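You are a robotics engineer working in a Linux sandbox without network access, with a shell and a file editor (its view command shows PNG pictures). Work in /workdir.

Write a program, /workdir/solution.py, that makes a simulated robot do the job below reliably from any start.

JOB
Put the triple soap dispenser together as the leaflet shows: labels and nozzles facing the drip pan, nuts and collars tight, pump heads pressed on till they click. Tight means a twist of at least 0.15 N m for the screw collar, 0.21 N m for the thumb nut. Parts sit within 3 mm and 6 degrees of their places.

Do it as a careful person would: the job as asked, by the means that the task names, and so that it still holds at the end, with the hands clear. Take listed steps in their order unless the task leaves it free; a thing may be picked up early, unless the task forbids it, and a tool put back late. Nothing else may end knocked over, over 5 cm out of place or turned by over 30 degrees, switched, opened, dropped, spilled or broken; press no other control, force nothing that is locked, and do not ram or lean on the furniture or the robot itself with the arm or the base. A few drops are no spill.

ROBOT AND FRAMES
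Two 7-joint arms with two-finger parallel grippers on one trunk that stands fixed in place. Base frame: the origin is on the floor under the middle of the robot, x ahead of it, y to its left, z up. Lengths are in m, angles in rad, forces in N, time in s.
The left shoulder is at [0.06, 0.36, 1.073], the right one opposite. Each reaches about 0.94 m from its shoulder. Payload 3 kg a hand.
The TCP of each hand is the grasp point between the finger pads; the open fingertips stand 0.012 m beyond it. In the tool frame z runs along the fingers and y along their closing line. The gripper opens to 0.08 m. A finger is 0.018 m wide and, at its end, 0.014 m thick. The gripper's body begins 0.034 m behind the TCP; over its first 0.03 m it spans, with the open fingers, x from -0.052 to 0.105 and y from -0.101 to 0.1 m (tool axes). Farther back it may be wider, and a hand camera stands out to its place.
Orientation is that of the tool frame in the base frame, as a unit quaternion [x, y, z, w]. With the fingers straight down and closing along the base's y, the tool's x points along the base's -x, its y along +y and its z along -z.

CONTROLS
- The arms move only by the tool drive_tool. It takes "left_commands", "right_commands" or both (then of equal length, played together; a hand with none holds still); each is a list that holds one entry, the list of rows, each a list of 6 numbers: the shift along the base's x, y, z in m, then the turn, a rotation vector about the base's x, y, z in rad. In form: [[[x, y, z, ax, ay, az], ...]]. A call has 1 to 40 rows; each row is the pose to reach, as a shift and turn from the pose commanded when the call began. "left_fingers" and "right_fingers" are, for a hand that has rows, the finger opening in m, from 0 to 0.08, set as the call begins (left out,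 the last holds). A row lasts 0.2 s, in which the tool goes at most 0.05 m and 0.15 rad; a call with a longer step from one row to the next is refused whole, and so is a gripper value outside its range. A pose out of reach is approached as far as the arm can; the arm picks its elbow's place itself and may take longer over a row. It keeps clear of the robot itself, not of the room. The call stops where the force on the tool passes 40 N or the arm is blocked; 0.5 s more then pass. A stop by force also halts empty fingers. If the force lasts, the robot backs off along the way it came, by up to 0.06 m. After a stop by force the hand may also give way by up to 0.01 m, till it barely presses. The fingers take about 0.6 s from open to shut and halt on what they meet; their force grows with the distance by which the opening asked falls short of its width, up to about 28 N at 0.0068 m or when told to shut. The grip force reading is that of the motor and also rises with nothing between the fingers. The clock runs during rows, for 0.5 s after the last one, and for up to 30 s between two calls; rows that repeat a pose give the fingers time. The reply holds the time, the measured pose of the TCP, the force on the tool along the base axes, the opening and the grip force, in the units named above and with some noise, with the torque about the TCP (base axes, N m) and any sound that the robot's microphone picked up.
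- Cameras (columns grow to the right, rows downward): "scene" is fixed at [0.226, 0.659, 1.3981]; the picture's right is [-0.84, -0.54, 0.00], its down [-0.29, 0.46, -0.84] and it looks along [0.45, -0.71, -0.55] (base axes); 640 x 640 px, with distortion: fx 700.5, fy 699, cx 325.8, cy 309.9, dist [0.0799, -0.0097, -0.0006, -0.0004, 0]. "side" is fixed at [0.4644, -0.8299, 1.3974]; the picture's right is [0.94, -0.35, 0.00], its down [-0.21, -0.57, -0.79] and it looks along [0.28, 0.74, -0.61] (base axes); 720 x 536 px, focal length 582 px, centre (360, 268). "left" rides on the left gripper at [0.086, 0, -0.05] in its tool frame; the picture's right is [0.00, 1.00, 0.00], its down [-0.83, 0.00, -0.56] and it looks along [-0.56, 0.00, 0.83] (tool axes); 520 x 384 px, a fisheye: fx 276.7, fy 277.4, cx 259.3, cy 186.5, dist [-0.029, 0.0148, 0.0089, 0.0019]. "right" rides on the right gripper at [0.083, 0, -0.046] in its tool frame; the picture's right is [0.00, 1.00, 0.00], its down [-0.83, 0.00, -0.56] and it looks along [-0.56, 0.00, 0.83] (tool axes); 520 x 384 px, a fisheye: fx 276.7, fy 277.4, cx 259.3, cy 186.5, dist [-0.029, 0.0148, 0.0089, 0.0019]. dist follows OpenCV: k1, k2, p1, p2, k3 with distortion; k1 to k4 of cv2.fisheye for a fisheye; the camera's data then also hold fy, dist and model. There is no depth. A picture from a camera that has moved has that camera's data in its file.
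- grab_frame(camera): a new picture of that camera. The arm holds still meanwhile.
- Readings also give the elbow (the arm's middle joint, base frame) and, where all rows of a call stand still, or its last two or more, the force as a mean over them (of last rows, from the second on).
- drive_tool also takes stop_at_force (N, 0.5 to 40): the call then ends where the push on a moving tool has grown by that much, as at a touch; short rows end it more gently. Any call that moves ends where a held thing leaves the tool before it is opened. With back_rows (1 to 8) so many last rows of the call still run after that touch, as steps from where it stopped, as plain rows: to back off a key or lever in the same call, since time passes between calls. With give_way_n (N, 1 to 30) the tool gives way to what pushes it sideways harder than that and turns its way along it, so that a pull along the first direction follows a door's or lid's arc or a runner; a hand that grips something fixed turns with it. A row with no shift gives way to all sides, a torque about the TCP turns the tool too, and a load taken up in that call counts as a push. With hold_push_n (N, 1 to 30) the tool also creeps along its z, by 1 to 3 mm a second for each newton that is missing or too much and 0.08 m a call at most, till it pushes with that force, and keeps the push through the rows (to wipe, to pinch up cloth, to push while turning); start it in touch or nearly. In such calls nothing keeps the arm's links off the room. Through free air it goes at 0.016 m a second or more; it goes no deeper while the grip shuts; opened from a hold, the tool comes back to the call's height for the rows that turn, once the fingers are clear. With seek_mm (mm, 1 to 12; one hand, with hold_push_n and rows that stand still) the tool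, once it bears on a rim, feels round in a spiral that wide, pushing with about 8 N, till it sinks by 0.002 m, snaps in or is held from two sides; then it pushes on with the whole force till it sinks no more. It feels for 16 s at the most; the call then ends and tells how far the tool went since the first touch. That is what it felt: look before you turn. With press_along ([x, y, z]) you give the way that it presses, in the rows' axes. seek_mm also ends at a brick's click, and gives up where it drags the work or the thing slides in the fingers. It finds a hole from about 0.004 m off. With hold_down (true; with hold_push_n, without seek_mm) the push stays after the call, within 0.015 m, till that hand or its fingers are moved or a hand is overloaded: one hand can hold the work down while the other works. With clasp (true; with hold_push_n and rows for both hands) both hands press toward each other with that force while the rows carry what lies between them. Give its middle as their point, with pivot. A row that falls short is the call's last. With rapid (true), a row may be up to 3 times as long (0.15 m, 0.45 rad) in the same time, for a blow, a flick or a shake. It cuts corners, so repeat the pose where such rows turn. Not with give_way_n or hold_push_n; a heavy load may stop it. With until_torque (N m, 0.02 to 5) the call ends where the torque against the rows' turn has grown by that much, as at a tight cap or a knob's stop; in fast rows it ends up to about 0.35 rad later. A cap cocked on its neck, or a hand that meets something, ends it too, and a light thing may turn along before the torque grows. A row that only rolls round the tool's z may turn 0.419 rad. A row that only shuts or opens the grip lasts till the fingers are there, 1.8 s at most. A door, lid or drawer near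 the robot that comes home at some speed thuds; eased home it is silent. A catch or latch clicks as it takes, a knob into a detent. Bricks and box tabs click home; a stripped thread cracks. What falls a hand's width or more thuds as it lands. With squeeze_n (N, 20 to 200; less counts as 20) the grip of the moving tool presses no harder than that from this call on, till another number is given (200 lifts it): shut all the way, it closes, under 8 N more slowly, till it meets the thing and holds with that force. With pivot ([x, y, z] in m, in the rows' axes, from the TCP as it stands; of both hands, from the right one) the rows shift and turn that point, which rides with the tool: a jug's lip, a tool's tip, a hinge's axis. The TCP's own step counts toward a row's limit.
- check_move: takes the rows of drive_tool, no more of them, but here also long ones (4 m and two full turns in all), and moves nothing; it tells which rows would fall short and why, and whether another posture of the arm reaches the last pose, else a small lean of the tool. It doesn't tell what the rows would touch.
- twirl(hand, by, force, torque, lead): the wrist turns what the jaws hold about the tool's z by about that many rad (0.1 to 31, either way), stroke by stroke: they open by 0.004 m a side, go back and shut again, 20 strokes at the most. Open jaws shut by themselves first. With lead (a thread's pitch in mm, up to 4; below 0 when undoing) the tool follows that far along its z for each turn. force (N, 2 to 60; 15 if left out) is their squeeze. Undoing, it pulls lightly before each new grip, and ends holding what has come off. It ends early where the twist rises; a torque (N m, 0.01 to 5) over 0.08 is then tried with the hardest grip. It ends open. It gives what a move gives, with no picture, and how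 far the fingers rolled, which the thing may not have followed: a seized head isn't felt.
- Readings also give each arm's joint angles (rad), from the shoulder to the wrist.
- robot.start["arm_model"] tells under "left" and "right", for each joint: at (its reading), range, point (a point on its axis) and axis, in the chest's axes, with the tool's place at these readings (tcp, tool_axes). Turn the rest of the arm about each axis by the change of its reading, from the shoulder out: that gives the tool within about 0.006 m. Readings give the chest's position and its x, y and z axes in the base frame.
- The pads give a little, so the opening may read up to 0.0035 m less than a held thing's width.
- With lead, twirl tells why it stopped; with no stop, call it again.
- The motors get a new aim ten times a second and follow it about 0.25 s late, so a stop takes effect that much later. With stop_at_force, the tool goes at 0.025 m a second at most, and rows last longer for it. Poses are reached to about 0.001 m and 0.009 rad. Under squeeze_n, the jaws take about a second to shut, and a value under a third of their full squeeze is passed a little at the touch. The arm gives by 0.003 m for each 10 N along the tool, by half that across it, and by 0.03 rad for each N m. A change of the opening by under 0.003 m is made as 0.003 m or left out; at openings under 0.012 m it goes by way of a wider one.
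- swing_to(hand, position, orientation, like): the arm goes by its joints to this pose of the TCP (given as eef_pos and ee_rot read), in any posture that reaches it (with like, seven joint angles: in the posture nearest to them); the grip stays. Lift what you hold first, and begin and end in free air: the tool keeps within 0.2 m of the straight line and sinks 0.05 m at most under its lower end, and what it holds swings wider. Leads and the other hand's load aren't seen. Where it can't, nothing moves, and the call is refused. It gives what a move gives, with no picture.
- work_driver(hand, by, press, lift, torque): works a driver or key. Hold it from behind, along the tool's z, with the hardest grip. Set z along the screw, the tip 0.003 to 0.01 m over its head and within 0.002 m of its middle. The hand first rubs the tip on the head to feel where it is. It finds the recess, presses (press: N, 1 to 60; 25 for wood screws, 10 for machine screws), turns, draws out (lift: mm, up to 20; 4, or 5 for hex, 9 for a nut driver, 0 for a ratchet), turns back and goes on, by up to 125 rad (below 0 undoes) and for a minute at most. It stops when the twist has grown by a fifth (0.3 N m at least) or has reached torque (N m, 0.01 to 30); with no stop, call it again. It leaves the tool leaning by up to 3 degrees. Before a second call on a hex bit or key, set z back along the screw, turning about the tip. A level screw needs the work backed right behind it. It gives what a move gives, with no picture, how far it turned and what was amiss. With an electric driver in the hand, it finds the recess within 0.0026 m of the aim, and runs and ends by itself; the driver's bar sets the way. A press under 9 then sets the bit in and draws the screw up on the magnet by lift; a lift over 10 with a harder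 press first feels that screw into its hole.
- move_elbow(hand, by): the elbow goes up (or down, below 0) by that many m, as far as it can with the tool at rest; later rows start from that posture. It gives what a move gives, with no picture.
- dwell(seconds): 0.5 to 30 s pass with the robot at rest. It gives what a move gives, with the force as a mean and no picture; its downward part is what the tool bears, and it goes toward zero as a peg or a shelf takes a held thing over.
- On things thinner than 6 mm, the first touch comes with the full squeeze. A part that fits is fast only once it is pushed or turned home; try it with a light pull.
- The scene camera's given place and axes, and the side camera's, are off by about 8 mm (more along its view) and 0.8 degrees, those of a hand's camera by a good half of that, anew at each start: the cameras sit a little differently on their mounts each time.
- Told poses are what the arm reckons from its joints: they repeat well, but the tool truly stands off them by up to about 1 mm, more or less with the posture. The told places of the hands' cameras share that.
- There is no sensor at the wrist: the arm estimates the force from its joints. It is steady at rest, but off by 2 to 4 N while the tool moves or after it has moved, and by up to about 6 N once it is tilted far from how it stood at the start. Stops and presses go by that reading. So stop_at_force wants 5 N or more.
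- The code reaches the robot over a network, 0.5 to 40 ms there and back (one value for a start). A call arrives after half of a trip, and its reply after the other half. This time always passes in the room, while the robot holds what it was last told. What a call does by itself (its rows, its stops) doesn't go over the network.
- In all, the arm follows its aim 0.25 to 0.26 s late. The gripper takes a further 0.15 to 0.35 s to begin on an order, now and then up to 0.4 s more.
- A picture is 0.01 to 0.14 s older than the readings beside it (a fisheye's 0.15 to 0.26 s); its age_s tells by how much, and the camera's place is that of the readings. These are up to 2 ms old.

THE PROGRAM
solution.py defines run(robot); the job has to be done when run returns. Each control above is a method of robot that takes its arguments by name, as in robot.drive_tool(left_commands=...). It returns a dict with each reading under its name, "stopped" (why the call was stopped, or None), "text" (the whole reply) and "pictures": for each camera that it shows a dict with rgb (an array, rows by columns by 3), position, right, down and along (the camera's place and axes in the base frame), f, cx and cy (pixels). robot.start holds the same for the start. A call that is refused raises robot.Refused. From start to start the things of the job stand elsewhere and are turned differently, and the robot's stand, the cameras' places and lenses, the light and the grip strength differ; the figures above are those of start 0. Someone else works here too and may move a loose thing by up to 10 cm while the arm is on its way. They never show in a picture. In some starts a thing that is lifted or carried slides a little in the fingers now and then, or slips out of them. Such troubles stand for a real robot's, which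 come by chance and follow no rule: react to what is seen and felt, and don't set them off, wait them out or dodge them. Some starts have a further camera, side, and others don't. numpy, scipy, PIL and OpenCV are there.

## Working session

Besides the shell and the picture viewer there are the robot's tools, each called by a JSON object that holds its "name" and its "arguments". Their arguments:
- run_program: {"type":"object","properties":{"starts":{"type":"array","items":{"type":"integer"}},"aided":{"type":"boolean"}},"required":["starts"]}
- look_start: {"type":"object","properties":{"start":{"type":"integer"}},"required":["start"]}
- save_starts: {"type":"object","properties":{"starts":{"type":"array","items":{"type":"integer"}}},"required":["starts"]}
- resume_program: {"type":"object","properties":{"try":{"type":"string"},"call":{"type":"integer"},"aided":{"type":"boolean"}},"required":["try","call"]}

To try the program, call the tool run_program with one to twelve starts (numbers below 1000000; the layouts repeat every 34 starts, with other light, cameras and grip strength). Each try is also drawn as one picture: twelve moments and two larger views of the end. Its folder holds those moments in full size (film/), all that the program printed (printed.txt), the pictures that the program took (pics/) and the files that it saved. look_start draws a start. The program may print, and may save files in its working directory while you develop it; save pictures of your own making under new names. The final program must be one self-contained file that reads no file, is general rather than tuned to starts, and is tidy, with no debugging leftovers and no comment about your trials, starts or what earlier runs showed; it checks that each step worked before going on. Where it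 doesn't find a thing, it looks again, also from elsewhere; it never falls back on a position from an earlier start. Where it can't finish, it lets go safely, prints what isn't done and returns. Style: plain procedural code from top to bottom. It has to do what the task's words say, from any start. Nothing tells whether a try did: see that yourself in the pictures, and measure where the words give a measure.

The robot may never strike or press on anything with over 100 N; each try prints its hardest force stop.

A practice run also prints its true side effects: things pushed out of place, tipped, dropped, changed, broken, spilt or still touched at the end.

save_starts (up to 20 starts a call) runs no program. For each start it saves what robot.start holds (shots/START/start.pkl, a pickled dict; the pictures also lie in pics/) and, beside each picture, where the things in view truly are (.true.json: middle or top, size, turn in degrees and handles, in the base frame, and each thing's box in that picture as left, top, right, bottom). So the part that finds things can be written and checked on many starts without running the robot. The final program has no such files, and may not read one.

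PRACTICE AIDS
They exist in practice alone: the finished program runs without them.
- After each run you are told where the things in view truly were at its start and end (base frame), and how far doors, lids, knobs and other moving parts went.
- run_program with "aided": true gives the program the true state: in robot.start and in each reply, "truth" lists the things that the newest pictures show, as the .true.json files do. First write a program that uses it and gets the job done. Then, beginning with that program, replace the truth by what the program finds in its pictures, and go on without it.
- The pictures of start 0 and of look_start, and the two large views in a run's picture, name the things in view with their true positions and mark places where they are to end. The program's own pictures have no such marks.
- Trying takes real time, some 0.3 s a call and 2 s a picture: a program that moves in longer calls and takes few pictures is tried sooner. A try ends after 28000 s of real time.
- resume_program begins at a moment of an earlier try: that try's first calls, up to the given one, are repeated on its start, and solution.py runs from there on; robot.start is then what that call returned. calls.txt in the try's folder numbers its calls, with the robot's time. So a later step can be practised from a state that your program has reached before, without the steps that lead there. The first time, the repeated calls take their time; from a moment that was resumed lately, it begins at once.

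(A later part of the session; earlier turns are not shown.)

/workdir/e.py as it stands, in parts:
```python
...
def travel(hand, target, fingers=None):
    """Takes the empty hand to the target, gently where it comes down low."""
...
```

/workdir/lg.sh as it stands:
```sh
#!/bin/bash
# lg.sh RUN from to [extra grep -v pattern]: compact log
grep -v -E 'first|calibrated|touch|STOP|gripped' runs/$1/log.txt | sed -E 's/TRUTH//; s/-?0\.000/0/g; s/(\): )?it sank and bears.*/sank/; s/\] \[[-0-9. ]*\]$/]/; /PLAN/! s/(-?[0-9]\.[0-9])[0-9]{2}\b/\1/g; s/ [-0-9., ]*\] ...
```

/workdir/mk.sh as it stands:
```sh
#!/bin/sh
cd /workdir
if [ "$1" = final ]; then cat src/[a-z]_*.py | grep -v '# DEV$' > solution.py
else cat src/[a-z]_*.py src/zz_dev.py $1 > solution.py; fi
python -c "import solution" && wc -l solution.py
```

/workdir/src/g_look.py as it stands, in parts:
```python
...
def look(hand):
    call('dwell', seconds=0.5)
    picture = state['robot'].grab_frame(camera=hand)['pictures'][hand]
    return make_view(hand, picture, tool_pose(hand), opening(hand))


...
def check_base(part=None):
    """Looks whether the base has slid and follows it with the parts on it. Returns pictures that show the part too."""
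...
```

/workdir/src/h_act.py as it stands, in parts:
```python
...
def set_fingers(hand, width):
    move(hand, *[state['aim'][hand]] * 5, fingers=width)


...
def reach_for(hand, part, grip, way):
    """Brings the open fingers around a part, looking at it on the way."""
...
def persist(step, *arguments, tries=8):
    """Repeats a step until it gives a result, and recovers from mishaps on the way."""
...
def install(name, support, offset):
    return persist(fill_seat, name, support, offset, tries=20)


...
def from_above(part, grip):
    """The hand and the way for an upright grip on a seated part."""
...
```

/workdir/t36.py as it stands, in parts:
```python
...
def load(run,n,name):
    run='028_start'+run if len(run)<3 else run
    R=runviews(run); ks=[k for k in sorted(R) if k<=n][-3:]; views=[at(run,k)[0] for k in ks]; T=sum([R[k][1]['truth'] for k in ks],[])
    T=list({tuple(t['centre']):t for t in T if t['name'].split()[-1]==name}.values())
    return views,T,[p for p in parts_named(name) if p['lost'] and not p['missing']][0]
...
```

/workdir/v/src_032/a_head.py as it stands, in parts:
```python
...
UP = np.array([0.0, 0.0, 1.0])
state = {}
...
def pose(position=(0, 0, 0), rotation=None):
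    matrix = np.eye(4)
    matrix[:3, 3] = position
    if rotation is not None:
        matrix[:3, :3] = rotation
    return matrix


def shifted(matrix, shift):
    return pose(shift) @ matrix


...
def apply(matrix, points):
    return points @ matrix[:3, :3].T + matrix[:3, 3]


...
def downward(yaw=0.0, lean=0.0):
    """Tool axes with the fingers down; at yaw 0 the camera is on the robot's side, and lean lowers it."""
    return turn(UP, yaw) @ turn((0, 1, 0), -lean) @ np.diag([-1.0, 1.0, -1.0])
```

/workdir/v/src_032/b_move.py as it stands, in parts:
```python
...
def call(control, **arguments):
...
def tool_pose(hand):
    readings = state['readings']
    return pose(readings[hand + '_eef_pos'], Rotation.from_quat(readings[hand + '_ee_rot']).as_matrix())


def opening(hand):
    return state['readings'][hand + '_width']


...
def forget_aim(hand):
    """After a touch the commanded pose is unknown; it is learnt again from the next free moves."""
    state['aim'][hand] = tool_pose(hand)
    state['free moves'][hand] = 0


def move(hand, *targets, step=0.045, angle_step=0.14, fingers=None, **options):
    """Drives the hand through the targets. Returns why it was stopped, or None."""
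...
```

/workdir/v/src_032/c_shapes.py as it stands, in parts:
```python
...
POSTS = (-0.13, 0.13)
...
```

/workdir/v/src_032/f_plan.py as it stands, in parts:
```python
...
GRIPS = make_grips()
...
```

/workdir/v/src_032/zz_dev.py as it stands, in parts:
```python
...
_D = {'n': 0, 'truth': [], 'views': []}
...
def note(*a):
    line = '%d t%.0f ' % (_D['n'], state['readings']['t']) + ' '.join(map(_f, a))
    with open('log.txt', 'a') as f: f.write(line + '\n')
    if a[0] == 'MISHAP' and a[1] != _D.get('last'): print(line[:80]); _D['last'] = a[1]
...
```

```bash
cd /workdir; sed -n 234,335p runs/033_start121/log.txt | cut -c1-170; ls runs/033_start121 runs/033_start121/film
```

```text
876 t1789 home collar True 1.32
876 t1789 PLAN head right 0.98 seat [-0.013 0.207 -0.978 0.781 -0.342 0.769] [0.208 0.001 -0.978 0.726 0.122 0.921] 0.0084
884 t1805 confirm head 0.68 0.88 0.41 [-0.124 0.353 0.005] TRUTH(err [0.265 -0.185 0.057] tilt 0/0 dyaw -0)
888 t1810 confirm head 0.50 0.91 0.34 [-0.010 -0.366 0.198] TRUTH(err [0.176 -0.507 0.719] tilt 1/0 dyaw -1)
890 t1813 gripped head 0.0084 0.0084 23.10 [-1.4 -2.3 0.3]
896 t1821 held head 0.32 [-0.084 0.038 -0.804] [0.001 -0.248 0.055] TRUTH(err [-0.007 -0.324 0.992] tilt 0/1 dyaw -0) 0.0084
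899 t1823 SCAN0 0.002 [-0.2 0.0 12.5]
901 t1826 SCAN 0 0 pre 0.2 -0.1 end -0.8 -0.2 0.9 [-2.6 -1.4 1.5]
904 t1830 SCAN 1.25 0 pre 0.9 0.1 end 1.7 0.4 1.6 [-2.0 -1.5 -2.3]
907 t1834 SCAN -1.25 0 pre -1.4 0.4 end -1.6 0.5 0.4 [-2.2 -1.9 1.7]
910 t1838 SCAN 0 1.25 pre 0.6 1.7 end -0.1 1.4 0.6 [0.6 -3.4 -0.5]
913 t1842 SCAN 0 -1.25 pre 0.2 -0.8 end -0.6 -0.8 1.4 [-1.6 -2.6 -1.1]
916 t1846 SCAN 2.50 0 pre 2.6 0.4 end 1.7 0.5 -1.9 [0.8 -2.4 4.9]
919 t1850 SCAN -2.50 0 pre -2.6 -0.1 end -2.8 0.1 4.8 [0.700 -0.100 0.300]
925 t1855 SCAN 0 2.50 pre -0.3 3.0 end -0.5 3.1 4.6 [-1.8 -3.1 -0.2]
931 t1861 SCAN 0 -2.50 pre -0.1 -2.4 end -0.4 -1.7 4.2 [-0.700 -0.600 0.800]
937 t1867 SCAN 3.75 0 pre 3.6 0.1 end 3.2 0.3 -1.7 [-0.7 -3.1 2.1]
941 t1870 SCAN1 [-0.3 0.3 11.9]
946 t1873 held head 0.28 [-0.8 -0.0 -3.6] [-0.002 0.980 0.015] TRUTH(err [-1.4 -0.5 2.6] tilt 1/6 dyaw -1) 0.0084
948 t1876 lowered head 7.54 True [0.0000 0.0000]
949 t1876 STOP drive_tool stopped in row 3 (right hand): it sank and bears again, or is held from two sides; the commanded pose is now the measured one
949 t1883 sought head [1.2 0.4 5.0]
950 t1883 STOP drive_tool stopped in row 3 (right hand): it sank and bears again, or is held from two sides; the commanded pose is now the measured one
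950 t1896 sought head [-1.4 -1.3 -3.5]
969 t1922 base 0.74 [-0.187 0.208 -0.017] -0.17 [0.765 0.050 0.749]
969 t1922 confirm head 0.29 0.82 0.14 [-0.672 -0.726 -0.204] TRUTH(err [1.5 0.1 5.3] tilt 6/26 dyaw 2)
969 t1922 MISHAP the head is not where it was
988 t1948 found head 0.40 TRUTH(err [0.8 1.3 1.6] tilt 26/26 dyaw -1)
988 t1948 found head 0.40 TRUTH(err [0.8 1.3 1.6] tilt 26/26 dyaw -1)
988 t1948 PLAN head left 0.56 seat [0.270 -0.093 -0.958 0.759 0.120 0.919] [-0.184 -0.098 -0.978 0.766 0.122 0.917] 0.0233
993 t1960 confirm head 0.52 0.87 0.36 [-0.065 0.614 -0.037] TRUTH(err [0.7 2.0 1.6] tilt 27/26 dyaw -1)
997 t1965 confirm head 0.49 0.95 0.29 [-0.581 -0.110 0.077] TRUTH(err [-0.2 1.9 2.8] tilt 23/26 dyaw -1)
998 t1967 gripped head 0.0228 0.0233 23.00 [-2.1 0.2 -0.4]
1004 t1972 held head 0.39 [0.018 0.129 -0.095] [-0.026 -0.218 0.034] TRUTH(err [1.5 1.1 2.9] tilt 0/2 dyaw 0) 0.0228
1006 t1974 lowered head 1.51 True [0.0000 0.0000]
1010 t1979 confirm head 0.65 0.93 0.46 [-0.332 0.005 0.021] TRUTH(err [0.827 1.022 0.725] tilt 1/1 dyaw -0)
1015 t1986 HEARD drive_tool heard: snap
1018 t1992 press True 5.91
1035 t2015 base 0.65 [-0.385 -0.037 0.004] 0.004543 [0.766 0.051 0.750]
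1035 t2015 confirm head 0.60 0.95 0.39 [0.156 0.028 0.193] TRUTH(err [0.580 1.025 0.751] tilt 1/0 dyaw -0)
1035 t2015 home head True 0.19
1035 t2015 PLAN head right 0.98 seat [-0.003 0.208 -0.978 0.811 -0.240 0.766] [-0.000 0.208 -0.978 0.746 0.050 0.917] 0.0628
1043 t2033 confirm head 0.61 0.84 0.45 [0.205 -0.427 -0.072] TRUTH(err [0.4 -1.2 0.5] tilt 1/0 dyaw 1)
1047 t2038 confirm head 0.53 0.92 0.37 [-0.303 0.712 0.113] TRUTH(err [0.096 -0.502 0.376] tilt 2/0 dyaw 1)
1049 t2040 gripped head 0.0629 0.0628 23.70 [-1.8 -2.9 2.7]
1055 t2047 held head 0.60 [0.169 -0.202 -0.196] [0.029 -0.436 -0.098] TRUTH(err [0.724 -0.959 -0.069] tilt 0/2 dyaw 0) 0.0629
1058 t2050 SCAN0 0.004 [-0.5 -0.5 11.9]
1060 t2052 SCAN 0 0 pre 0.3 -0.2 end -0.3 0.2 1.9 [-0.9 -1.7 -1.8]
1063 t2055 SCAN 1.25 0 pre 1.6 0.5 end 0.8 -0.2 -0.1 [-2.8 -0.8 5.4]
1066 t2059 SCAN -1.25 0 pre -2.0 -0.2 end -1.1 -0.2 1.6 [-2.3 -2.7 -2.2]
1069 t2062 SCAN 0 1.25 pre 0.1 1.3 end -0.2 1.3 0.1 [-1.5 -0.9 0.0]
1072 t2065 SCAN 0 -1.25 pre 0.1 -1.5 end 0.1 -1.4 3.7 [0.000 0.000 -0.700]
1075 t2068 SCAN 2.50 0 pre 2.5 -0.0 end 1.6 -0.6 -0.0 [-0.8 -1.9 0.5]
1078 t2072 SCAN -2.50 0 pre -3.0 -0.4 end -2.6 -0.5 7.1 [-2.9 0.4 0.1]
1084 t2076 SCAN 0 2.50 pre -0.1 2.6 end 0.1 1.5 0.6 [-1.1 -1.5 1.8]
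1087 t2080 SCAN 0 -2.50 pre 0.5 -2.3 end 0.1 -3.1 6.0 [-1.1 -0.8 -1.8]
1093 t2084 SCAN 3.75 0 pre 3.1 0.1 end 3.0 -0.4 6.5 [-1.6 -3.0 1.1]
1099 t2089 SCAN 0 3.75 pre 0.7 4.3 end 0.1 3.5 6.8 [-2.7 -2.4 2.1]
1106 t2093 SCAN1 [0.3 0.5 12.1]
1111 t2096 held head 0.64 [-0.183 -0.255 0.068] [0.0 -4.0 -0.8] TRUTH(err [0.6 -1.1 -0.2] tilt 4/2 dyaw 2) 0.0629
1113 t2100 lowered head 1.13 True [0.0000 0.0000]
1117 t2104 confirm head 0.75 0.94 0.58 [-0.058 0.214 -0.022] TRUTH(err [0.0 -1.5 0.3] tilt 1/1 dyaw 1)
1125 t2117 HEARD drive_tool heard: snap
1127 t2121 press True 6.01
1144 t2143 base 0.82 [0.190 -0.067 -0.018] 0.01997 [0.766 0.051 0.750]
1144 t2143 confirm head 0.64 0.95 0.45 [-0.367 0.443 0.504] TRUTH(err [0.8 1.4 1.6] tilt 1/0 dyaw -0)
1144 t2143 home head True 0.50
1144 t2143 PLAN head right 0.98 seat [-0.000 0.208 -0.978 0.631 -0.240 0.768] [-0.000 0.208 -0.978 0.746 -0.019 0.920] 0.0628
1152 t2159 confirm head 0.69 0.87 0.50 [0.229 0.651 -0.008] TRUTH(err [0.220 0.158 -0.440] tilt 0/0 dyaw 0)
1156 t2164 confirm head 0.54 0.95 0.36 [0.141 0.368 0.173] TRUTH(err [0.368 0.426 -0.196] tilt 1/0 dyaw 0)
1157 t2166 gripped head 0.0629 0.0628 22.90 [-1.0 -2.8 -2.6]
1163 t2172 held head 0.64 [1.6 -0.6 -0.7] [0.6 -2.8 -1.1] TRUTH(err [0.966 -0.984 0.136] tilt 3/1 dyaw 2) 0.0629
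1166 t2175 SCAN0 0.002 [-0.0 -0.1 11.8]
1168 t2178 SCAN 0 0 pre 0.1 -0.0 end -0.6 -0.4 2.1 [-2.5 -1.2 2.2]
1171 t2182 SCAN 1.25 0 pre 1.2 0.1 end 1.1 -0.4 1.8 [-1.3 -0.9 0.2]
1174 t2185 SCAN -1.25 0 pre -0.9 0.3 end -0.8 -0.4 3.5 [-3.3 -1.7 1.1]
1177 t2189 SCAN 0 1.25 pre -1.0 1.0 end -0.7 0.9 2.1 [-2.2 -1.9 1.2]
1180 t2192 SCAN 0 -1.25 pre 0.4 -0.9 end -0.2 -1.4 3.0 [-0.8 -3.3 2.2]
1183 t2197 SCAN 2.50 0 pre 2.5 0.4 end 1.7 -0.6 1.0 [-1.2 -1.3 0.3]
1186 t2200 SCAN -2.50 0 pre -2.5 -0.0 end -2.0 -0.3 2.4 [-2.3 -1.9 -0.2]
1189 t2204 SCAN 0 2.50 pre -0.1 2.6 end -0.3 2.5 6.3 [-0.7 -3.0 0.8]
1195 t2209 SCAN 0 -2.50 pre -0.4 -2.5 end -0.4 -3.2 4.6 [-3.4 -3.9 -0.7]
1201 t2214 SCAN 3.75 0 pre 3.4 0.4 end 3.2 -0.4 6.5 [-1.2 -3.7 0.5]
1207 t2220 SCAN -3.75 0 pre -4.4 0.3 end -4.6 -0.3 5.1 [-2.6 -2.1 2.4]
1214 t2224 SCAN1 [0.1 -0.1 12.7]
1219 t2227 held head 0.61 [-0.013 -0.298 -0.672] [0.3 2.6 -0.8] TRUTH(err [0.514 -0.179 0.072] tilt 3/6 dyaw 3) 0.0629
1221 t2230 lowered head 3.01 True [0.0000 0.0000]
1225 t2234 confirm head 0.75 0.98 0.50 [0.384 0.872 0.223] TRUTH(err [0.7 0.6 -2.2] tilt 4/4 dyaw 2)
1230 t2240 HEARD drive_tool heard: snap
1233 t2246 press True 6.13
1250 t2268 base 0.74 [0.488 0.210 -0.009] -0.03473 [0.766 0.050 0.749]
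1250 t2268 confirm head 0.61 0.97 0.36 [-0.2 -2.3 -0.1] TRUTH(err [0.900 -0.952 -0.098] tilt 1/0 dyaw -0)
1250 t2268 home head True -0.0785
runs/033_start121:
calls.txt
film
film.png
log.txt
pics
printed.txt
solution.py
views.pkl

runs/033_start121/film:
00_0s.png
01_65s.png
02_126s.png
03_196s.png
04_305s.png
05_488s.png
06_752s.png
07_979s.png
08_1228s.png
09_1521s.png
10_1944s.png
11_2272s.png
```

```bash
cd /workdir; cat > t59.py <<'E'
import pickle,sys,numpy as np
V=pickle.load(open('runs/033_start121/views.pkl','rb'))
last={}
for v in V:
    if v['n']<730: continue
    row=[]
    for t in v['truth']:
        if t['name'] in('screw collar','dip tube pump','body wash flask') and abs(t['centre'][1]+0.02)<0.02 and abs(t['centre'][0]-.765)<.02:
            row.append((t['name'][:5],np.round(t['centre'],4).tolist(),t.get('tilt'),t.get('yaw')))
    if row!=last: print(v['n'],row); last=row
E
python t59.py | cut -c1-200 | tail -40
```

```text
734 [('body ', [0.764, -0.019, 0.819], 0, -90.0), ('dip t', [0.766, -0.019, 0.842], 0, -165.0), ('screw', [0.765, -0.019, 0.945], 0, 154.0)]
740 [('body ', [0.764, -0.02, 0.819], 0, -90.0), ('dip t', [0.764, -0.02, 0.842], 0, -167.0), ('screw', [0.764, -0.02, 0.879], 0, 154.0)]
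759 [('body ', [0.765, -0.02, 0.819], 0, -88.0), ('dip t', [0.765, -0.02, 0.842], 0, -165.0), ('screw', [0.765, -0.02, 0.873], 0, 148.0)]
1193 [('body ', [0.765, -0.02, 0.819], 0, -90.0), ('dip t', [0.765, -0.019, 0.842], 0, -149.0), ('screw', [0.765, -0.02, 0.876], 0, 51.0)]
1199 [('body ', [0.766, -0.021, 0.819], 0, -90.0), ('dip t', [0.766, -0.021, 0.842], 0, -149.0), ('screw', [0.766, -0.021, 0.876], 0, 51.0)]
1225 [('body ', [0.766, -0.021, 0.819], 0, -90.0), ('dip t', [0.765, -0.021, 0.842], 0, -149.0), ('screw', [0.766, -0.021, 0.876], 0, 51.0)]
1239 [('body ', [0.766, -0.02, 0.819], 0, -90.0), ('dip t', [0.765, -0.02, 0.842], 0, -149.0), ('screw', [0.766, -0.02, 0.876], 0, 51.0)]
```

```bash
cd /workdir; cat > t59.py <<'E'
import pickle,sys,numpy as np,glob,re
for d in sorted(sum((glob.glob('runs/%s_start*'%r) for r in sys.argv[1:]),[])):
    try: V=pickle.load(open(d+'/views.pkl','rb'))
    except Exception: continue
    homes=[int(l.split()[0]) for l in open(d+'/log.txt') if ' home collar True' in l]
    if len(homes)<3: continue
    hist={}
    for v in V:
        if v['n']<homes[-1]-3: continue
        for t in v['truth']:
            if t['name']=='screw collar' and t['centre'][2]>.86:
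                k=round(t['centre'][1]/.07*1.0+100.3)
                h=hist.setdefault(k,[])
                e=(round(t['centre'][2]*1000),t['yaw'])
                if not h or h[-1][1]!=e[0] or abs(h[-1][2]-e[1])>2: h.append((v['n'],*e))
    print(d[5:],' | '.join(' '.join('%d:%d/%.0f'%e for e in h) for h in hist.values()))
E
python t59.py 029 031 033
```

```text
029_start41 701:873/92 | 701:873/-148 | 701:873/-122
029_start42 727:873/139 | 727:873/164 | 727:873/-88
029_start44 721:873/-77 | 721:873/-123 | 721:873/21
029_start47 661:873/43 | 661:873/110 | 661:873/-53 788:873/-41
029_start48 903:873/-126 | 903:873/-162 | 903:873/40 982:874/66
029_start49 703:873/-154 | 703:873/-153 | 703:873/157
029_start50 635:873/-32 | 635:873/-148 | 635:873/-142
029_start51 676:873/69 701:873/74 | 676:873/-15 803:874/-3 | 676:873/-160 755:874/-144
029_start58 705:873/170 | 705:873/-18 | 705:873/-81 806:873/-77
029_start60 747:873/-100 826:873/-92 | 747:873/166 | 747:873/-133
029_start67 673:873/137 | 673:873/-11 769:873/-7 | 673:873/-15
031_start70 960:873/-61 | 960:873/169 | 960:873/-134
031_start72 1100:873/-47 | 1100:873/26 | 1100:873/171
031_start75 1425:873/116 | 1425:873/84 | 1425:873/-157
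031_start78 1086:873/-5 | 1086:873/-81 | 1086:873/-76 1201:873/-68
031_start93 1078:873/-32 | 1078:873/-86 | 1078:873/129 1356:873/126
033_start102 713:873/48 947:873/52 | 713:873/-152 759:874/-140 | 713:873/178 862:873/175
033_start111 631:873/-138 672:873/-133 681:873/-123 707:874/-119 | 631:873/80 876:874/102 | 631:873/-126 775:874/-25
033_start121 876:873/-142 923:874/-115 | 876:873/155 1117:873/160 | 876:873/148 1193:876/51
033_start125 643:873/169 671:873/176 | 643:873/-97 905:873/-93 911:873/-87 | 643:873/141 799:874/178
033_start129 680:873/-158 724:874/-138 750:874/-117 | 680:873/102 834:873/111 860:873/115 | 680:873/5 946:873/13
033_start48 675:873/-125 926:874/-52 | 675:873/-153 844:874/-135 | 675:873/-130 719:873/-127 728:873/-123 734:873/-120 749:873/-117
033_start50 652:873/-54 823:873/-49 | 652:873/95 | 652:873/-146 950:873/-133
033_start60 727:873/-109 | 727:873/79 791:874/100 | 727:873/-71 981:873/-63
033_start67 732:873/53 766:873/57 | 732:873/-75 894:873/-68 | 732:873/-8 991:873/0
```

```bash
cd /workdir; cat > t60.py <<'E'
import pickle,sys,numpy as np,glob,re
for d in sorted(sum((glob.glob('runs/%s_start*'%r) for r in sys.argv[1:]),[])):
    try: V=pickle.load(open(d+'/views.pkl','rb'))
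    except Exception: continue
    homes=[int(l.split()[0]) for l in open(d+'/log.txt') if ' home nut True' in l]
    if len(homes)<2: continue
    hist={}
    for v in V:
        if v['n']<homes[-1]-3: continue
        for t in v['truth']:
            if t['name']=='thumb nut' and t['centre'][2]>.86:
                k=round(t['centre'][1]/.13)
                h=hist.setdefault(k,[])
                e=(round(t['centre'][2]*1000),t['yaw'])
                if not h or h[-1][1]!=e[0] or abs(h[-1][2]-e[1])>1: h.append((v['n'],*e))
    print(d[5:],' | '.join(' '.join('%d:%d/%.0f'%e for e in h) for h in hist.values()))
E
python t60.py 029 031 033; ./lg.sh 029_start51 676 830
```

```text
029_start41 441:868/-176
029_start42 485:868/-127
029_start44 479:868/-125
029_start45 398:868/18
029_start47 424:868/36
029_start48 419:868/-149
029_start49 418:868/-156
029_start50 406:868/89
029_start51 423:868/-81
029_start58 416:868/-79
029_start60 434:868/167
029_start67 417:868/26
031_start70 599:868/-84
031_start71 1041:868/17
031_start72 681:868/-90
031_start75 889:868/-107
031_start78 649:868/-63
031_start81 547:868/64
031_start84 714:868/-157
031_start93 672:868/-35 1356:868/-37
033_start102 469:868/-99
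033_start108 429:868/-63
033_start111 379:868/-105
033_start121 641:868/-73
033_start125 403:868/91
033_start129 444:868/-11
033_start48 424:868/-53
033_start50 421:868/173
033_start60 477:868/148
033_start67 479:868/19
676 t1563 base 0.81 [0.2 -0.2 -0.0] 0.05585 [0.7 -0.0 0.7]
676 t1563 home collar True 0.68
676 t1563 PLAN head right 0.84 seat [0 0 -1.000 0.639 -0.357 0.769] [0 0 -1.000 0.723 0.070 0.920] 0.0084
695 t1596 held head 0.28 [0.0 0.0 0.2] [-0.0 -0.0 0.0] (err [-0.7 -0.8 -0.3] tilt 0/1 dyaw -0) 0.0082
697 t1599 lowered head -0.82 True [00 00]
709 t1618 HEARD drive_tool heard: snap
713 t1624 press True 5.68
730 t1646 base 0.77 [-0.0 0.0 0] 0.01586 [0.7 -0.0 0.7]
730 t1646 home head True 0.42
730 t1646 PLAN head right 0.93 seat [0 0.208 -0.978 0.629 -0.291 0.765] [-0.001 0.208 -0.978 0.744 -0.001 0.916] 0.0628
749 t1679 held head 0.52 [-0.0 -0.0 -0.0] [0.0 -0.2 -0.4] (err [0.4 -0.9 -0.4] tilt 0/2 dyaw 1) 0.0628
751 t1682 lowered head 0.36 True [00 00]
760 t1693 HEARD drive_tool heard: snap
763 t1698 press True 5.93
780 t1720 base 0.74 [0.7 -0.0 -0.0] -0.06067 [0.7 -0.0 0.7]
780 t1720 home head True 0.0
780 t1720 PLAN head right 1.56 seat [-0.074 0.194 -0.978 0.840 -0.292 0.772] [0.208 0.001 -0.978 0.722 -0.072 0.924] 0.0084
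797 t1748 held head 0.52 [0.7 0.0 1.8] [-0.0 -0.7 0.0] (err [2.5 -0.9 0.6] tilt 1/1 dyaw 0) 0.0082
799 t1751 lowered head 0.16 True [00 00]
808 t1762 HEARD drive_tool heard: snap
811 t1767 press True 5.91
828 t1789 base 0.68 [0.1 0.0 -0.0] 0.05816 [0.7 -0.0 0.7]
828 t1789 home head True 0.12
```

```bash
cd /workdir; grep -n "twirl" runs/029_start51/calls.txt | tail -4 | cut -c1-300; tail -5 runs/029_start51/calls.txt | cut -c1-200; cat runs/029_start51/printed.txt | tail; ls runs/029_start51; ls runs | head -40 | tr '\n' ' '
```

```text
605:605 1392.7 s twirl
607:607 1419.4 s twirl
657:657 1526.5 s twirl
659:659 1544.2 s twirl
825 1786.8 s drive_tool
826 1787.5 s drive_tool
827 1788.6 s dwell
828 1788.6 s grab_frame
829 1793.7 s drive_tool
seated 17 calls 829 real 2522
calls.txt
film
film.png
log.txt
pics
printed.txt
solution.py
views.pkl
003_start1 004_start1 005_start1 006_start1 007_start1 008_start1 009_start1 010_start22 011_start22 012_start22 013_start22 014_start0 014_start11 014_start14 014_start16 014_start19 014_start2 014_start24 014_start25 014_start28 014_start3 014_start32 014_start4 015_start22 016_start22 016_start5 017_start22 018_start22 019_start22 020_start22 021_start22 021_start5 021_start9 022_start0 022_start1 022_start2 022_start3 022_start4 022_start5 022_start6 
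```

```bash
cd /workdir
cat > probe.py <<'E'


def _tr(p):
    out = []
    for name in ('screw collar', 'dip tube pump', 'conditioner flask'):
        T = [t for t in _D['truth'] if t['name'] == name and np.linalg.norm(np.array(t['centre'][:2]) - p['pose'][:2, 3]) < 0.02]
        out.append('%s/%.0f' % (T[0]['yaw'], 1000 * T[0]['centre'][2]) if T else '-')
    return ' '.join(out)

def probe(part, seq):
    grip = dict(GRIPS['collar'][0], tool=shifted(GRIPS['collar'][0]['tool'], 0.0015 * UP))
    hand = state['hand']
    tool = pose(apply(part['pose'], grip['tool'][:3, 3]), downward(0.3))
    travel(hand, shifted(tool, 0.07 * UP), fingers=grip['open'])
    move(hand, tool, step=0.02, stop_at_force=8)
    look(hand); note('P open', _tr(part), state['readings'][hand + '_ft_torque'])
    set_fingers(hand, 0)
    look(hand); note('P shut', _tr(part), state['readings'][hand + '_ft_torque'], opening(hand))
    t0 = state['readings'][hand + '_ft_torque'][2]
    a = 0
    for d, n, lim in seq:
        for i in range(n):
            call('drive_tool', **{hand + '_commands': [[[0, 0, 0, 0, 0, -d]] * 3]})
            a += d
            tz = state['readings'][hand + '_ft_torque'][2]
            R = tool_pose(hand)[:3, :3] @ tool[:3, :3].T
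            note('P', '%.1f' % np.degrees(a), '%.1f' % -np.degrees(np.arctan2(R[1, 0], R[0, 0])), 'tz %.3f' % (tz - t0), _tr(part))
            if d > 0 and abs(tz - t0) > lim: break
        look(hand); note('P end', _tr(part))
    forget_aim(hand)
    set_fingers(hand, grip['open'])
    look(hand); note('P released', _tr(part), state['readings'][hand + '_ft_torque'])
    move(hand, shifted(tool_pose(hand), 0.07 * UP), step=0.02)

def assemble():
    base = state['base']
    flask = install('conditioner', base, (0, 0, 0.012))
    pump = install('pump', flask, (0, 0, 0.116))
    collar = install('collar', pump, (0, 0, -0.0065))
    note('P tight', _tr(collar))
    probe(collar, [(0.03, 10, 0.22), (-0.05, 12, 1), (0.04, 22, 0.22)])
    install('head', pump, (0, 0, 0.024))
    note('P head on', _tr(collar))
    probe(collar, [(0.03, 20, 0.25)])
E
./mk.sh probe.py; python t10.py 17 | tail -3
```

```text
1990 solution.py

== 17 0.0
pan l0>0:0.1 | grat l12>12s:1.5 l0>0:0.4 | park r23>23s:2.1 | body l12>12:0.6 | cond l0>0:0.2 | sham l0>0s:4.1 l55>35s:2.5 l0>0:0.0 (4s)| bar r0>0:0.6 | nut r0>0:0.1 | nut r24>24:1.3 | pump r12>12:0.7 | pump r12>12:0.6 | pump r0>0:0.2 | coll l12>12:0.9 | coll l0>0:0.4 | coll l0>0:0.2 | head r0>0:0.9 | head r12>12:1.0 | head r0>0:1.3 | 
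```

{"name": "run_program", "arguments": {"starts": [41,47,51,58], "aided": true}}

```text
start 41: the program ran to its end; ended at 853 s after 496 calls; force stops 0; side effects: none; picture: runs/034_start41/film.png
truly, at the start (base frame, m): shampoo flask middle [0.798, 0.089, 0.807], turned 2.0 degrees; dip tube pump middle [0.654, -0.323, 0.818], turned -90.0 degrees; conditioner flask middle [0.666, 0.359, 0.764], turned 100.0 degrees; dip tube pump middle [0.72, -0.323, 0.818], turned -90.0 degrees; body wash flask middle [0.728, 0.125, 0.807], turned -87.0 degrees; dip tube pump middle [0.786, -0.323, 0.818], turned -90.0 degrees; lock bar middle [0.848, -0.1, 0.764], turned -90.0 degrees; drip pan middle [0.605, 0.0, 0.758], turned -90.0 degrees; drip grate middle [0.605, -0.214, 0.773], turned -90.0 degrees; screw collar middle [0.64, 0.153, 0.757], turned -169.0 degrees; pump head middle [0.63, -0.39, 0.759], turned -90.0 degrees; screw collar middle [0.763, 0.227, 0.757], turned 30.0 degrees; pump head middle [0.72, -0.39, 0.759], turned -90.0 degrees; screw collar middle [0.82, 0.215, 0.757], turned -90.0 degrees; pump head middle [0.81, -0.39, 0.759], turned -90.0 degrees; thumb nut middle [0.63, -0.449, 0.757], turned 69.0 degrees
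truly, at the end (base frame, m): shampoo flask middle [0.798, 0.089, 0.807], turned 2.0 degrees; dip tube pump middle [0.766, -0.1, 0.842], turned -63.0 degrees; conditioner flask middle [0.765, -0.1, 0.819], turned -92.0 degrees; dip tube pump middle [0.72, -0.323, 0.818], turned -90.0 degrees; body wash flask middle [0.728, 0.125, 0.807], turned -87.0 degrees; dip tube pump middle [0.786, -0.323, 0.818], turned -90.0 degrees; lock bar middle [0.848, -0.1, 0.764], turned -90.0 degrees; drip pan middle [0.605, 0.0, 0.758], turned -90.0 degrees; drip grate middle [0.605, -0.214, 0.773], turned -90.0 degrees; screw collar middle [0.765, -0.1, 0.873], turned -13.0 degrees; pump head middle [0.63, -0.39, 0.759], turned -90.0 degrees; screw collar middle [0.763, 0.227, 0.757], turned 30.0 degrees; pump head middle [0.72, -0.39, 0.759], turned -90.0 degrees; screw collar middle [0.82, 0.215, 0.757], turned -90.0 degrees; pump head middle [0.745, -0.099, 0.905], turned -92.0 degrees; thumb nut middle [0.63, -0.449, 0.757], turned 69.0 degrees
120 t212 MISHAP the conditioner is not where it was
382 t693 MISHAP the fingers met something on their way to the head
seated 4 calls 496 real 1144

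start 47: the program ran to its end; ended at 541 s after 332 calls; force stops 0; side effects: none; picture: runs/034_start47/film.png
truly, at the start (base frame, m): shampoo flask middle [0.794, 0.213, 0.807], turned -70.0 degrees; dip tube pump middle [0.654, -0.223, 0.818], turned -90.0 degrees; conditioner flask middle [0.635, 0.225, 0.807], turned -96.0 degrees; dip tube pump middle [0.72, -0.223, 0.818], turned -90.0 degrees; body wash flask middle [0.787, 0.46, 0.764], turned 167.0 degrees; dip tube pump middle [0.786, -0.223, 0.818], turned -90.0 degrees; lock bar middle [0.848, 0.0, 0.764], turned -90.0 degrees; drip pan middle [0.568, 0.101, 0.758], turned -89.0 degrees; drip grate middle [0.605, -0.114, 0.773], turned -90.0 degrees; screw collar middle [0.657, 0.286, 0.757], turned 103.0 degrees; pump head middle [0.62, -0.33, 0.759], turned -55.0 degrees; screw collar middle [0.722, 0.267, 0.757], turned 115.0 degrees; pump head middle [0.72, -0.29, 0.759], turned -90.0 degrees; screw collar middle [0.795, 0.316, 0.757], turned -31.0 degrees; pump head middle [0.81, -0.29, 0.759], turned -90.0 degrees; thumb nut middle [0.689, -0.341, 0.757], turned 173.0 degrees
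truly, at the end (base frame, m): shampoo flask middle [0.794, 0.213, 0.807], turned -70.0 degrees; dip tube pump middle [0.764, 0.0, 0.842], turned -17.0 degrees; conditioner flask middle [0.765, 0.0, 0.819], turned -92.0 degrees; dip tube pump middle [0.72, -0.223, 0.818], turned -90.0 degrees; body wash flask middle [0.787, 0.46, 0.764], turned 167.0 degrees; dip tube pump middle [0.786, -0.223, 0.818], turned -90.0 degrees; lock bar middle [0.848, 0.0, 0.764], turned -90.0 degrees; drip pan middle [0.568, 0.101, 0.758], turned -89.0 degrees; drip grate middle [0.605, -0.114, 0.773], turned -90.0 degrees; screw collar middle [0.765, 0.0, 0.873], turned 7.0 degrees; pump head middle [0.744, 0.001, 0.905], turned -93.0 degrees; screw collar middle [0.722, 0.267, 0.757], turned 115.0 degrees; pump head middle [0.72, -0.29, 0.759], turned -90.0 degrees; screw collar middle [0.736, 0.348, 0.757], turned -31.0 degrees; pump head middle [0.81, -0.29, 0.759], turned -90.0 degrees; thumb nut middle [0.689, -0.341, 0.757], turned 173.0 degrees
143 t246 MISHAP the collar is not where it was
seated 4 calls 332 real 825

start 51: the program ran to its end; ended at 543 s after 319 calls; force stops 1, the hardest at 48 N; side effects: none; picture: runs/034_start51/film.png
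truly, at the start (base frame, m): shampoo flask middle [0.746, 0.458, 0.764], turned 2.0 degrees; dip tube pump middle [0.654, -0.223, 0.818], turned -90.0 degrees; conditioner flask middle [0.635, 0.225, 0.807], turned -96.0 degrees; dip tube pump middle [0.72, -0.223, 0.818], turned -90.0 degrees; body wash flask middle [0.754, 0.225, 0.807], turned 117.0 degrees; dip tube pump middle [0.786, -0.223, 0.818], turned -90.0 degrees; lock bar middle [0.848, 0.0, 0.764], turned -90.0 degrees; drip pan middle [0.605, 0.1, 0.758], turned -90.0 degrees; drip grate middle [0.605, -0.114, 0.773], turned -90.0 degrees; screw collar middle [0.652, 0.295, 0.757], turned 110.0 degrees; pump head middle [0.63, -0.29, 0.759], turned -90.0 degrees; screw collar middle [0.664, 0.369, 0.757], turned -41.0 degrees; pump head middle [0.834, -0.272, 0.759], turned 21.0 degrees; screw collar middle [0.82, 0.315, 0.757], turned -90.0 degrees; pump head middle [0.659, -0.361, 0.759], turned -106.0 degrees; thumb nut middle [0.81, -0.358, 0.758], turned 123.0 degrees
truly, at the end (base frame, m): shampoo flask middle [0.746, 0.458, 0.764], turned 2.0 degrees; dip tube pump middle [0.765, 0.0, 0.842], turned -16.0 degrees; conditioner flask middle [0.765, 0.0, 0.819], turned -92.0 degrees; dip tube pump middle [0.72, -0.223, 0.818], turned -90.0 degrees; body wash flask middle [0.754, 0.225, 0.807], turned 117.0 degrees; dip tube pump middle [0.786, -0.223, 0.818], turned -90.0 degrees; lock bar middle [0.848, 0.0, 0.764], turned -90.0 degrees; drip pan middle [0.605, 0.1, 0.758], turned -90.0 degrees; drip grate middle [0.605, -0.114, 0.773], turned -90.0 degrees; screw collar middle [0.765, 0.0, 0.873], turned 19.0 degrees; pump head middle [0.63, -0.29, 0.759], turned -90.0 degrees; screw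 collar middle [0.664, 0.369, 0.757], turned -41.0 degrees; pump head middle [0.834, -0.272, 0.759], turned 21.0 degrees; screw collar middle [0.82, 0.315, 0.757], turned -90.0 degrees; pump head middle [0.745, 0.002, 0.905], turned -93.0 degrees; thumb nut middle [0.81, -0.358, 0.757], turned 124.0 degrees
seated 4 calls 319 real 879

start 58: the program ran to its end; ended at 537 s after 311 calls; force stops 0; side effects: none; picture: runs/034_start58/film.png
truly, at the start (base frame, m): shampoo flask middle [0.86, 0.161, 0.807], turned 162.0 degrees; dip tube pump middle [0.654, -0.273, 0.818], turned -90.0 degrees; conditioner flask middle [0.74, 0.15, 0.807], turned -78.0 degrees; dip tube pump middle [0.72, -0.273, 0.818], turned -90.0 degrees; body wash flask middle [0.671, 0.397, 0.764], turned -111.0 degrees; dip tube pump middle [0.786, -0.273, 0.818], turned -90.0 degrees; lock bar middle [0.848, -0.05, 0.764], turned -90.0 degrees; drip pan middle [0.605, 0.05, 0.758], turned -90.0 degrees; drip grate middle [0.605, -0.164, 0.773], turned -90.0 degrees; screw collar middle [0.66, 0.265, 0.757], turned -90.0 degrees; pump head middle [0.642, -0.328, 0.759], turned 68.0 degrees; screw collar middle [0.808, 0.315, 0.757], turned 92.0 degrees; pump head middle [0.732, -0.329, 0.759], turned 101.0 degrees; screw collar middle [0.81, 0.233, 0.757], turned 23.0 degrees; pump head middle [0.834, -0.376, 0.757], turned 1.0 degrees; thumb nut middle [0.667, -0.379, 0.757], turned -83.0 degrees
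truly, at the end (base frame, m): shampoo flask middle [0.86, 0.161, 0.807], turned 162.0 degrees; dip tube pump middle [0.765, -0.05, 0.842], turned -159.0 degrees; conditioner flask middle [0.765, -0.05, 0.819], turned -90.0 degrees; dip tube pump middle [0.72, -0.273, 0.818], turned -90.0 degrees; body wash flask middle [0.671, 0.397, 0.764], turned -111.0 degrees; dip tube pump middle [0.786, -0.273, 0.818], turned -90.0 degrees; lock bar middle [0.848, -0.05, 0.764], turned -90.0 degrees; drip pan middle [0.605, 0.05, 0.758], turned -90.0 degrees; drip grate middle [0.605, -0.164, 0.773], turned -90.0 degrees; screw collar middle [0.66, 0.265, 0.757], turned -90.0 degrees; pump head middle [0.642, -0.328, 0.759], turned 68.0 degrees; screw collar middle [0.765, -0.05, 0.873], turned 16.0 degrees; pump head middle [0.732, -0.329, 0.759], turned 101.0 degrees; screw collar middle [0.81, 0.233, 0.757], turned 23.0 degrees; pump head middle [0.745, -0.049, 0.905], turned -92.0 degrees; thumb nut middle [0.667, -0.379, 0.757], turned -83.0 degrees
seated 4 calls 311 real 831
```

```bash
cd /workdir; for s in 47 58; do echo == $s; grep " P " runs/034_start$s/log.txt | cut -d' ' -f1,4- | sed 's/tz //; s#/873##; s#/842##; s#/819##' | cut -c1-70 | paste - - ; done
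```

```text
== 47
212 tight 12.0 -15.0 -90.0	218 open 12.0 -15.0 -90.0 [0.060 0.260 0.160]
221 shut 12.0 -15.0 -90.0 [0.070 0.250 0.150] 0.0343	222 1.7 1.6 0.010 10.0 -16.0 -92.0
223 3.4 3.2 0.080 10.0 -17.0 -92.0	224 5.2 4.8 0.020 10.0 -17.0 -92.0
225 6.9 6.2 0.090 10.0 -17.0 -92.0	226 8.6 7.8 0.300 9.0 -17.0 -92.0
228 end 9.0 -17.0 -92.0	229 5.7 5.8 -0.080 11.0 -15.0 -90.0
230 2.9 3.3 -0.250 13.0/874 -13.0 -88.0	231 -0.0 0.2 -0.190 16.0 -13.0 -88.0
232 -2.9 -2.7 -0.100 19.0 -12.0 -88.0	233 -5.7 -5.8 -0.080 22.0 -12.0 -88.0
234 -8.6 -8.5 -0.080 25.0 -12.0 -88.0	235 -11.5 -11.5 -0.120 28.0/874 -12.0 -88.0
236 -14.3 -14.3 -0.070 31.0/874 -12.0 -88.0	237 -17.2 -17.4 -0.140 34.0/874 -12.0 -88.0
238 -20.1 -19.8 -0.130 37.0/874 -12.0 -88.0	239 -22.9 -22.8 -0.180 39.0/874 -12.0 -88.0
240 -25.8 -25.6 -0.150 42.0/874 -12.0 -88.0	242 end 42.0/874 -12.0 -88.0
243 -23.5 -23.7 -0.170 40.0/874 -14.0 -90.0	244 -21.2 -21.5 -0.150 38.0/874 -16.0 -92.0
245 -18.9 -18.8 -0.190 35.0/874 -16.0 -92.0	246 -16.6 -16.6 -0.180 33.0/874 -16.0 -92.0
247 -14.3 -14.4 -0.140 31.0/874 -16.0 -92.0	248 -12.0 -11.9 -0.130 29.0/874 -16.0 -92.0
249 -9.7 -9.7 -0.180 26.0/874 -16.0 -92.0	250 -7.4 -7.5 -0.150 24.0/874 -16.0 -92.0
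251 -5.2 -5.1 -0.120 22.0 -16.0 -92.0	252 -2.9 -2.8 -0.100 19.0 -16.0 -92.0
253 -0.6 -0.8 -0.100 18.0 -16.0 -92.0	254 1.7 1.4 -0.060 15.0 -16.0 -92.0
255 4.0 3.6 0.030 13.0 -17.0 -92.0	256 6.3 5.9 0.100 11.0 -17.0 -92.0
257 8.6 7.8 0.210 9.0 -17.0 -92.0	258 10.9 10.1 0.280 7.0 -17.0 -92.0
260 end 7.0 -17.0 -92.0	263 released 7.0 -17.0 -92.0 [0.150 0.250 -0.030]
314 head on 9.0 -15.0 -90.0	320 open 9.0 -15.0 -90.0 [0.100 0.100 -0.080]
323 shut 9.0 -15.0 -90.0 [0.030 0.010 -0.100] 0.0348	324 1.7 1.4 0.190 8.0 -16.0 -91.0
325 3.4 2.9 0.300 7.0 -17.0 -92.0	327 end 7.0 -17.0 -92.0
330 released 7.0 -17.0 -92.0 [0.060 0.150 0.010]	
== 58
192 tight 24.0 -160.0 -88.0	198 open 24.0 -160.0 -88.0 [0.190 0.090 0.100]
201 shut 28.0/874 -158.0 -91.0 [0.100 -0.080 0.080] 0.0351	202 1.7 1.7 0.040 26.0/874 -159.0 -92.0
203 3.4 3.5 0.010 24.0 -159.0 -92.0	204 5.2 4.9 0.030 23.0/874 -159.0 -92.0
205 6.9 6.6 0.170 21.0/874 -159.0 -92.0	206 8.6 8.2 0.260 19.0/874 -159.0 -92.0
208 end 19.0/874 -159.0 -92.0	209 5.7 5.7 0.040 22.0 -156.0 -89.0
210 2.9 3.4 0.010 24.0/874 -155.0 -88.0	211 -0.0 0.4 0.250 27.0/874 -155.0 -88.0
212 -2.9 -2.7 0.340 30.0/874 -155.0 -88.0	213 -5.7 -5.5 0.180 33.0/874 -155.0 -88.0
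214 -8.6 -8.6 0.090 36.0/874 -155.0 -88.0	215 -11.5 -11.3 -0.080 39.0/874 -155.0 -88.0
216 -14.3 -14.2 -0.020 42.0/874 -155.0 -88.0	217 -17.2 -17.0 0.020 44.0/874 -155.0 -88.0
218 -20.1 -19.8 0.050 47.0/874 -155.0 -88.0	219 -22.9 -22.9 -0.040 50.0/874 -155.0 -88.0
220 -25.8 -25.9 -0.030 53.0/874 -155.0 -88.0	222 end 53.0/874 -155.0 -88.0
223 -23.5 -23.4 -0.050 51.0/874 -158.0 -90.0	224 -21.2 -21.0 -0.150 48.0/874 -159.0 -92.0
225 -18.9 -19.0 -0.060 46.0/874 -159.0 -92.0	226 -16.6 -16.3 -0.180 44.0/874 -159.0 -92.0
227 -14.3 -14.5 -0.160 42.0/874 -159.0 -92.0	228 -12.0 -12.1 -0.180 40.0/874 -159.0 -92.0
229 -9.7 -9.8 -0.160 37.0/874 -159.0 -92.0	230 -7.4 -7.5 -0.070 35.0/874 -159.0 -92.0
231 -5.2 -5.3 -0.210 33.0/874 -159.0 -92.0	232 -2.9 -3.1 -0.150 31.0/874 -159.0 -92.0
233 -0.6 -0.6 -0.100 28.0/874 -159.0 -92.0	234 1.7 1.6 0.000 26.0/874 -159.0 -92.0
235 4.0 4.2 -0.020 23.0/874 -159.0 -92.0	236 6.3 6.2 -0.090 21.0/874 -159.0 -92.0
237 8.6 8.2 0.040 19.0/874 -159.0 -92.0	238 10.9 10.3 0.210 17.0/874 -160.0 -92.0
239 13.2 12.4 0.260 15.0/874 -160.0 -92.0	241 end 15.0/874 -160.0 -92.0
244 released 15.0 -160.0 -92.0 [0.120 -0.200 -0.180]	293 head on 16.0 -158.0 -90.0
299 open 16.0 -158.0 -90.0 [0.390 -0.200 0.030]	302 shut 17.0 -158.0 -90.0 [0.410 -0.200 0.040] 0.0338
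303 1.7 1.7 -0.010 15.0 -160.0 -92.0	304 3.4 2.5 0.550 14.0 -160.0 -92.0
306 end 14.0 -160.0 -92.0	309 released 16.0 -159.0 -90.0 [0.300 -0.210 0.120]
```

```bash
cd /workdir
cat > probe.py <<'E'


def _tr(p):
    out = []
    for name in ('screw collar', 'dip tube pump', 'conditioner flask') if p['kind'] == 'collar' else ('thumb nut', 'lock bar'):
        T = [t for t in _D['truth'] if t['name'] == name and np.linalg.norm(np.array(t['centre'][:2]) - p['pose'][:2, 3]) < (0.02 if name != 'lock bar' else 1)]
        out.append('%.0f' % T[0]['yaw'] if T else '-')
    return ' '.join(out)

def probe(part, seq):
    grip = dict(GRIPS[part['kind']][0], tool=shifted(GRIPS[part['kind']][0]['tool'], 0.0015 * UP))
    hand, way = from_above(part, grip)
    reach_for(hand, part, grip, way)
    tool = tool_pose(hand)
    note('P open', part['kind'], _tr(part), state['readings'][hand + '_ft_torque'])
    set_fingers(hand, 0)
    look(hand); note('P shut', _tr(part), state['readings'][hand + '_ft_torque'], state['readings'][hand + '_ft_force'], state['readings'][hand + '_grip_force'])
    t0 = state['readings'][hand + '_ft_torque'][2]
    for d, n, lim in seq:
        for i in range(n):
            call('drive_tool', **{hand + '_commands': [[[0, 0, 0, 0, 0, -d]] * 3]})
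            tz = state['readings'][hand + '_ft_torque'][2]
            R = tool_pose(hand)[:3, :3] @ tool[:3, :3].T
            note('P', '%.0f' % -np.degrees(np.arctan2(R[1, 0], R[0, 0])), '%.2f' % (tz - t0), _tr(part), 'F%.0f' % np.linalg.norm(state['readings'][hand + '_ft_force'][:2]))
            if d > 0 and abs(tz - t0) > lim: break
    forget_aim(hand)
    set_fingers(hand, grip['open'])
    look(hand); note('P released', _tr(part), '%.2f' % (state['readings'][hand + '_ft_torque'][2] - t0))
    move(hand, shifted(tool_pose(hand), 0.07 * UP), step=0.02)
    state['retreat'] = None
    state['base doubted'] = True

def assemble():
    base = state['base']
    persist(bring_bar_forward)
    flask = install('conditioner', base, (0, 0, 0.012))
    install('bar', base, (0, 0, 0.104))
    nuts = [install('nut', base, (0, y, 0.1175)) for y in POSTS]
    for nut in nuts:
        probe(nut, [(-0.035, 8, 9), (0.035, 28, 1.2)])
        check_base()
    pump = install('pump', flask, (0, 0, 0.116))
    collar = install('collar', pump, (0, 0, -0.0065))
    note('P tight', _tr(collar))
    probe(collar, [(0.035, 24, 1.2)])
    install('head', pump, (0, 0, 0.024))
    note('P head on', _tr(collar))
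E
./mk.sh probe.py
```

```text
1993 solution.py
```

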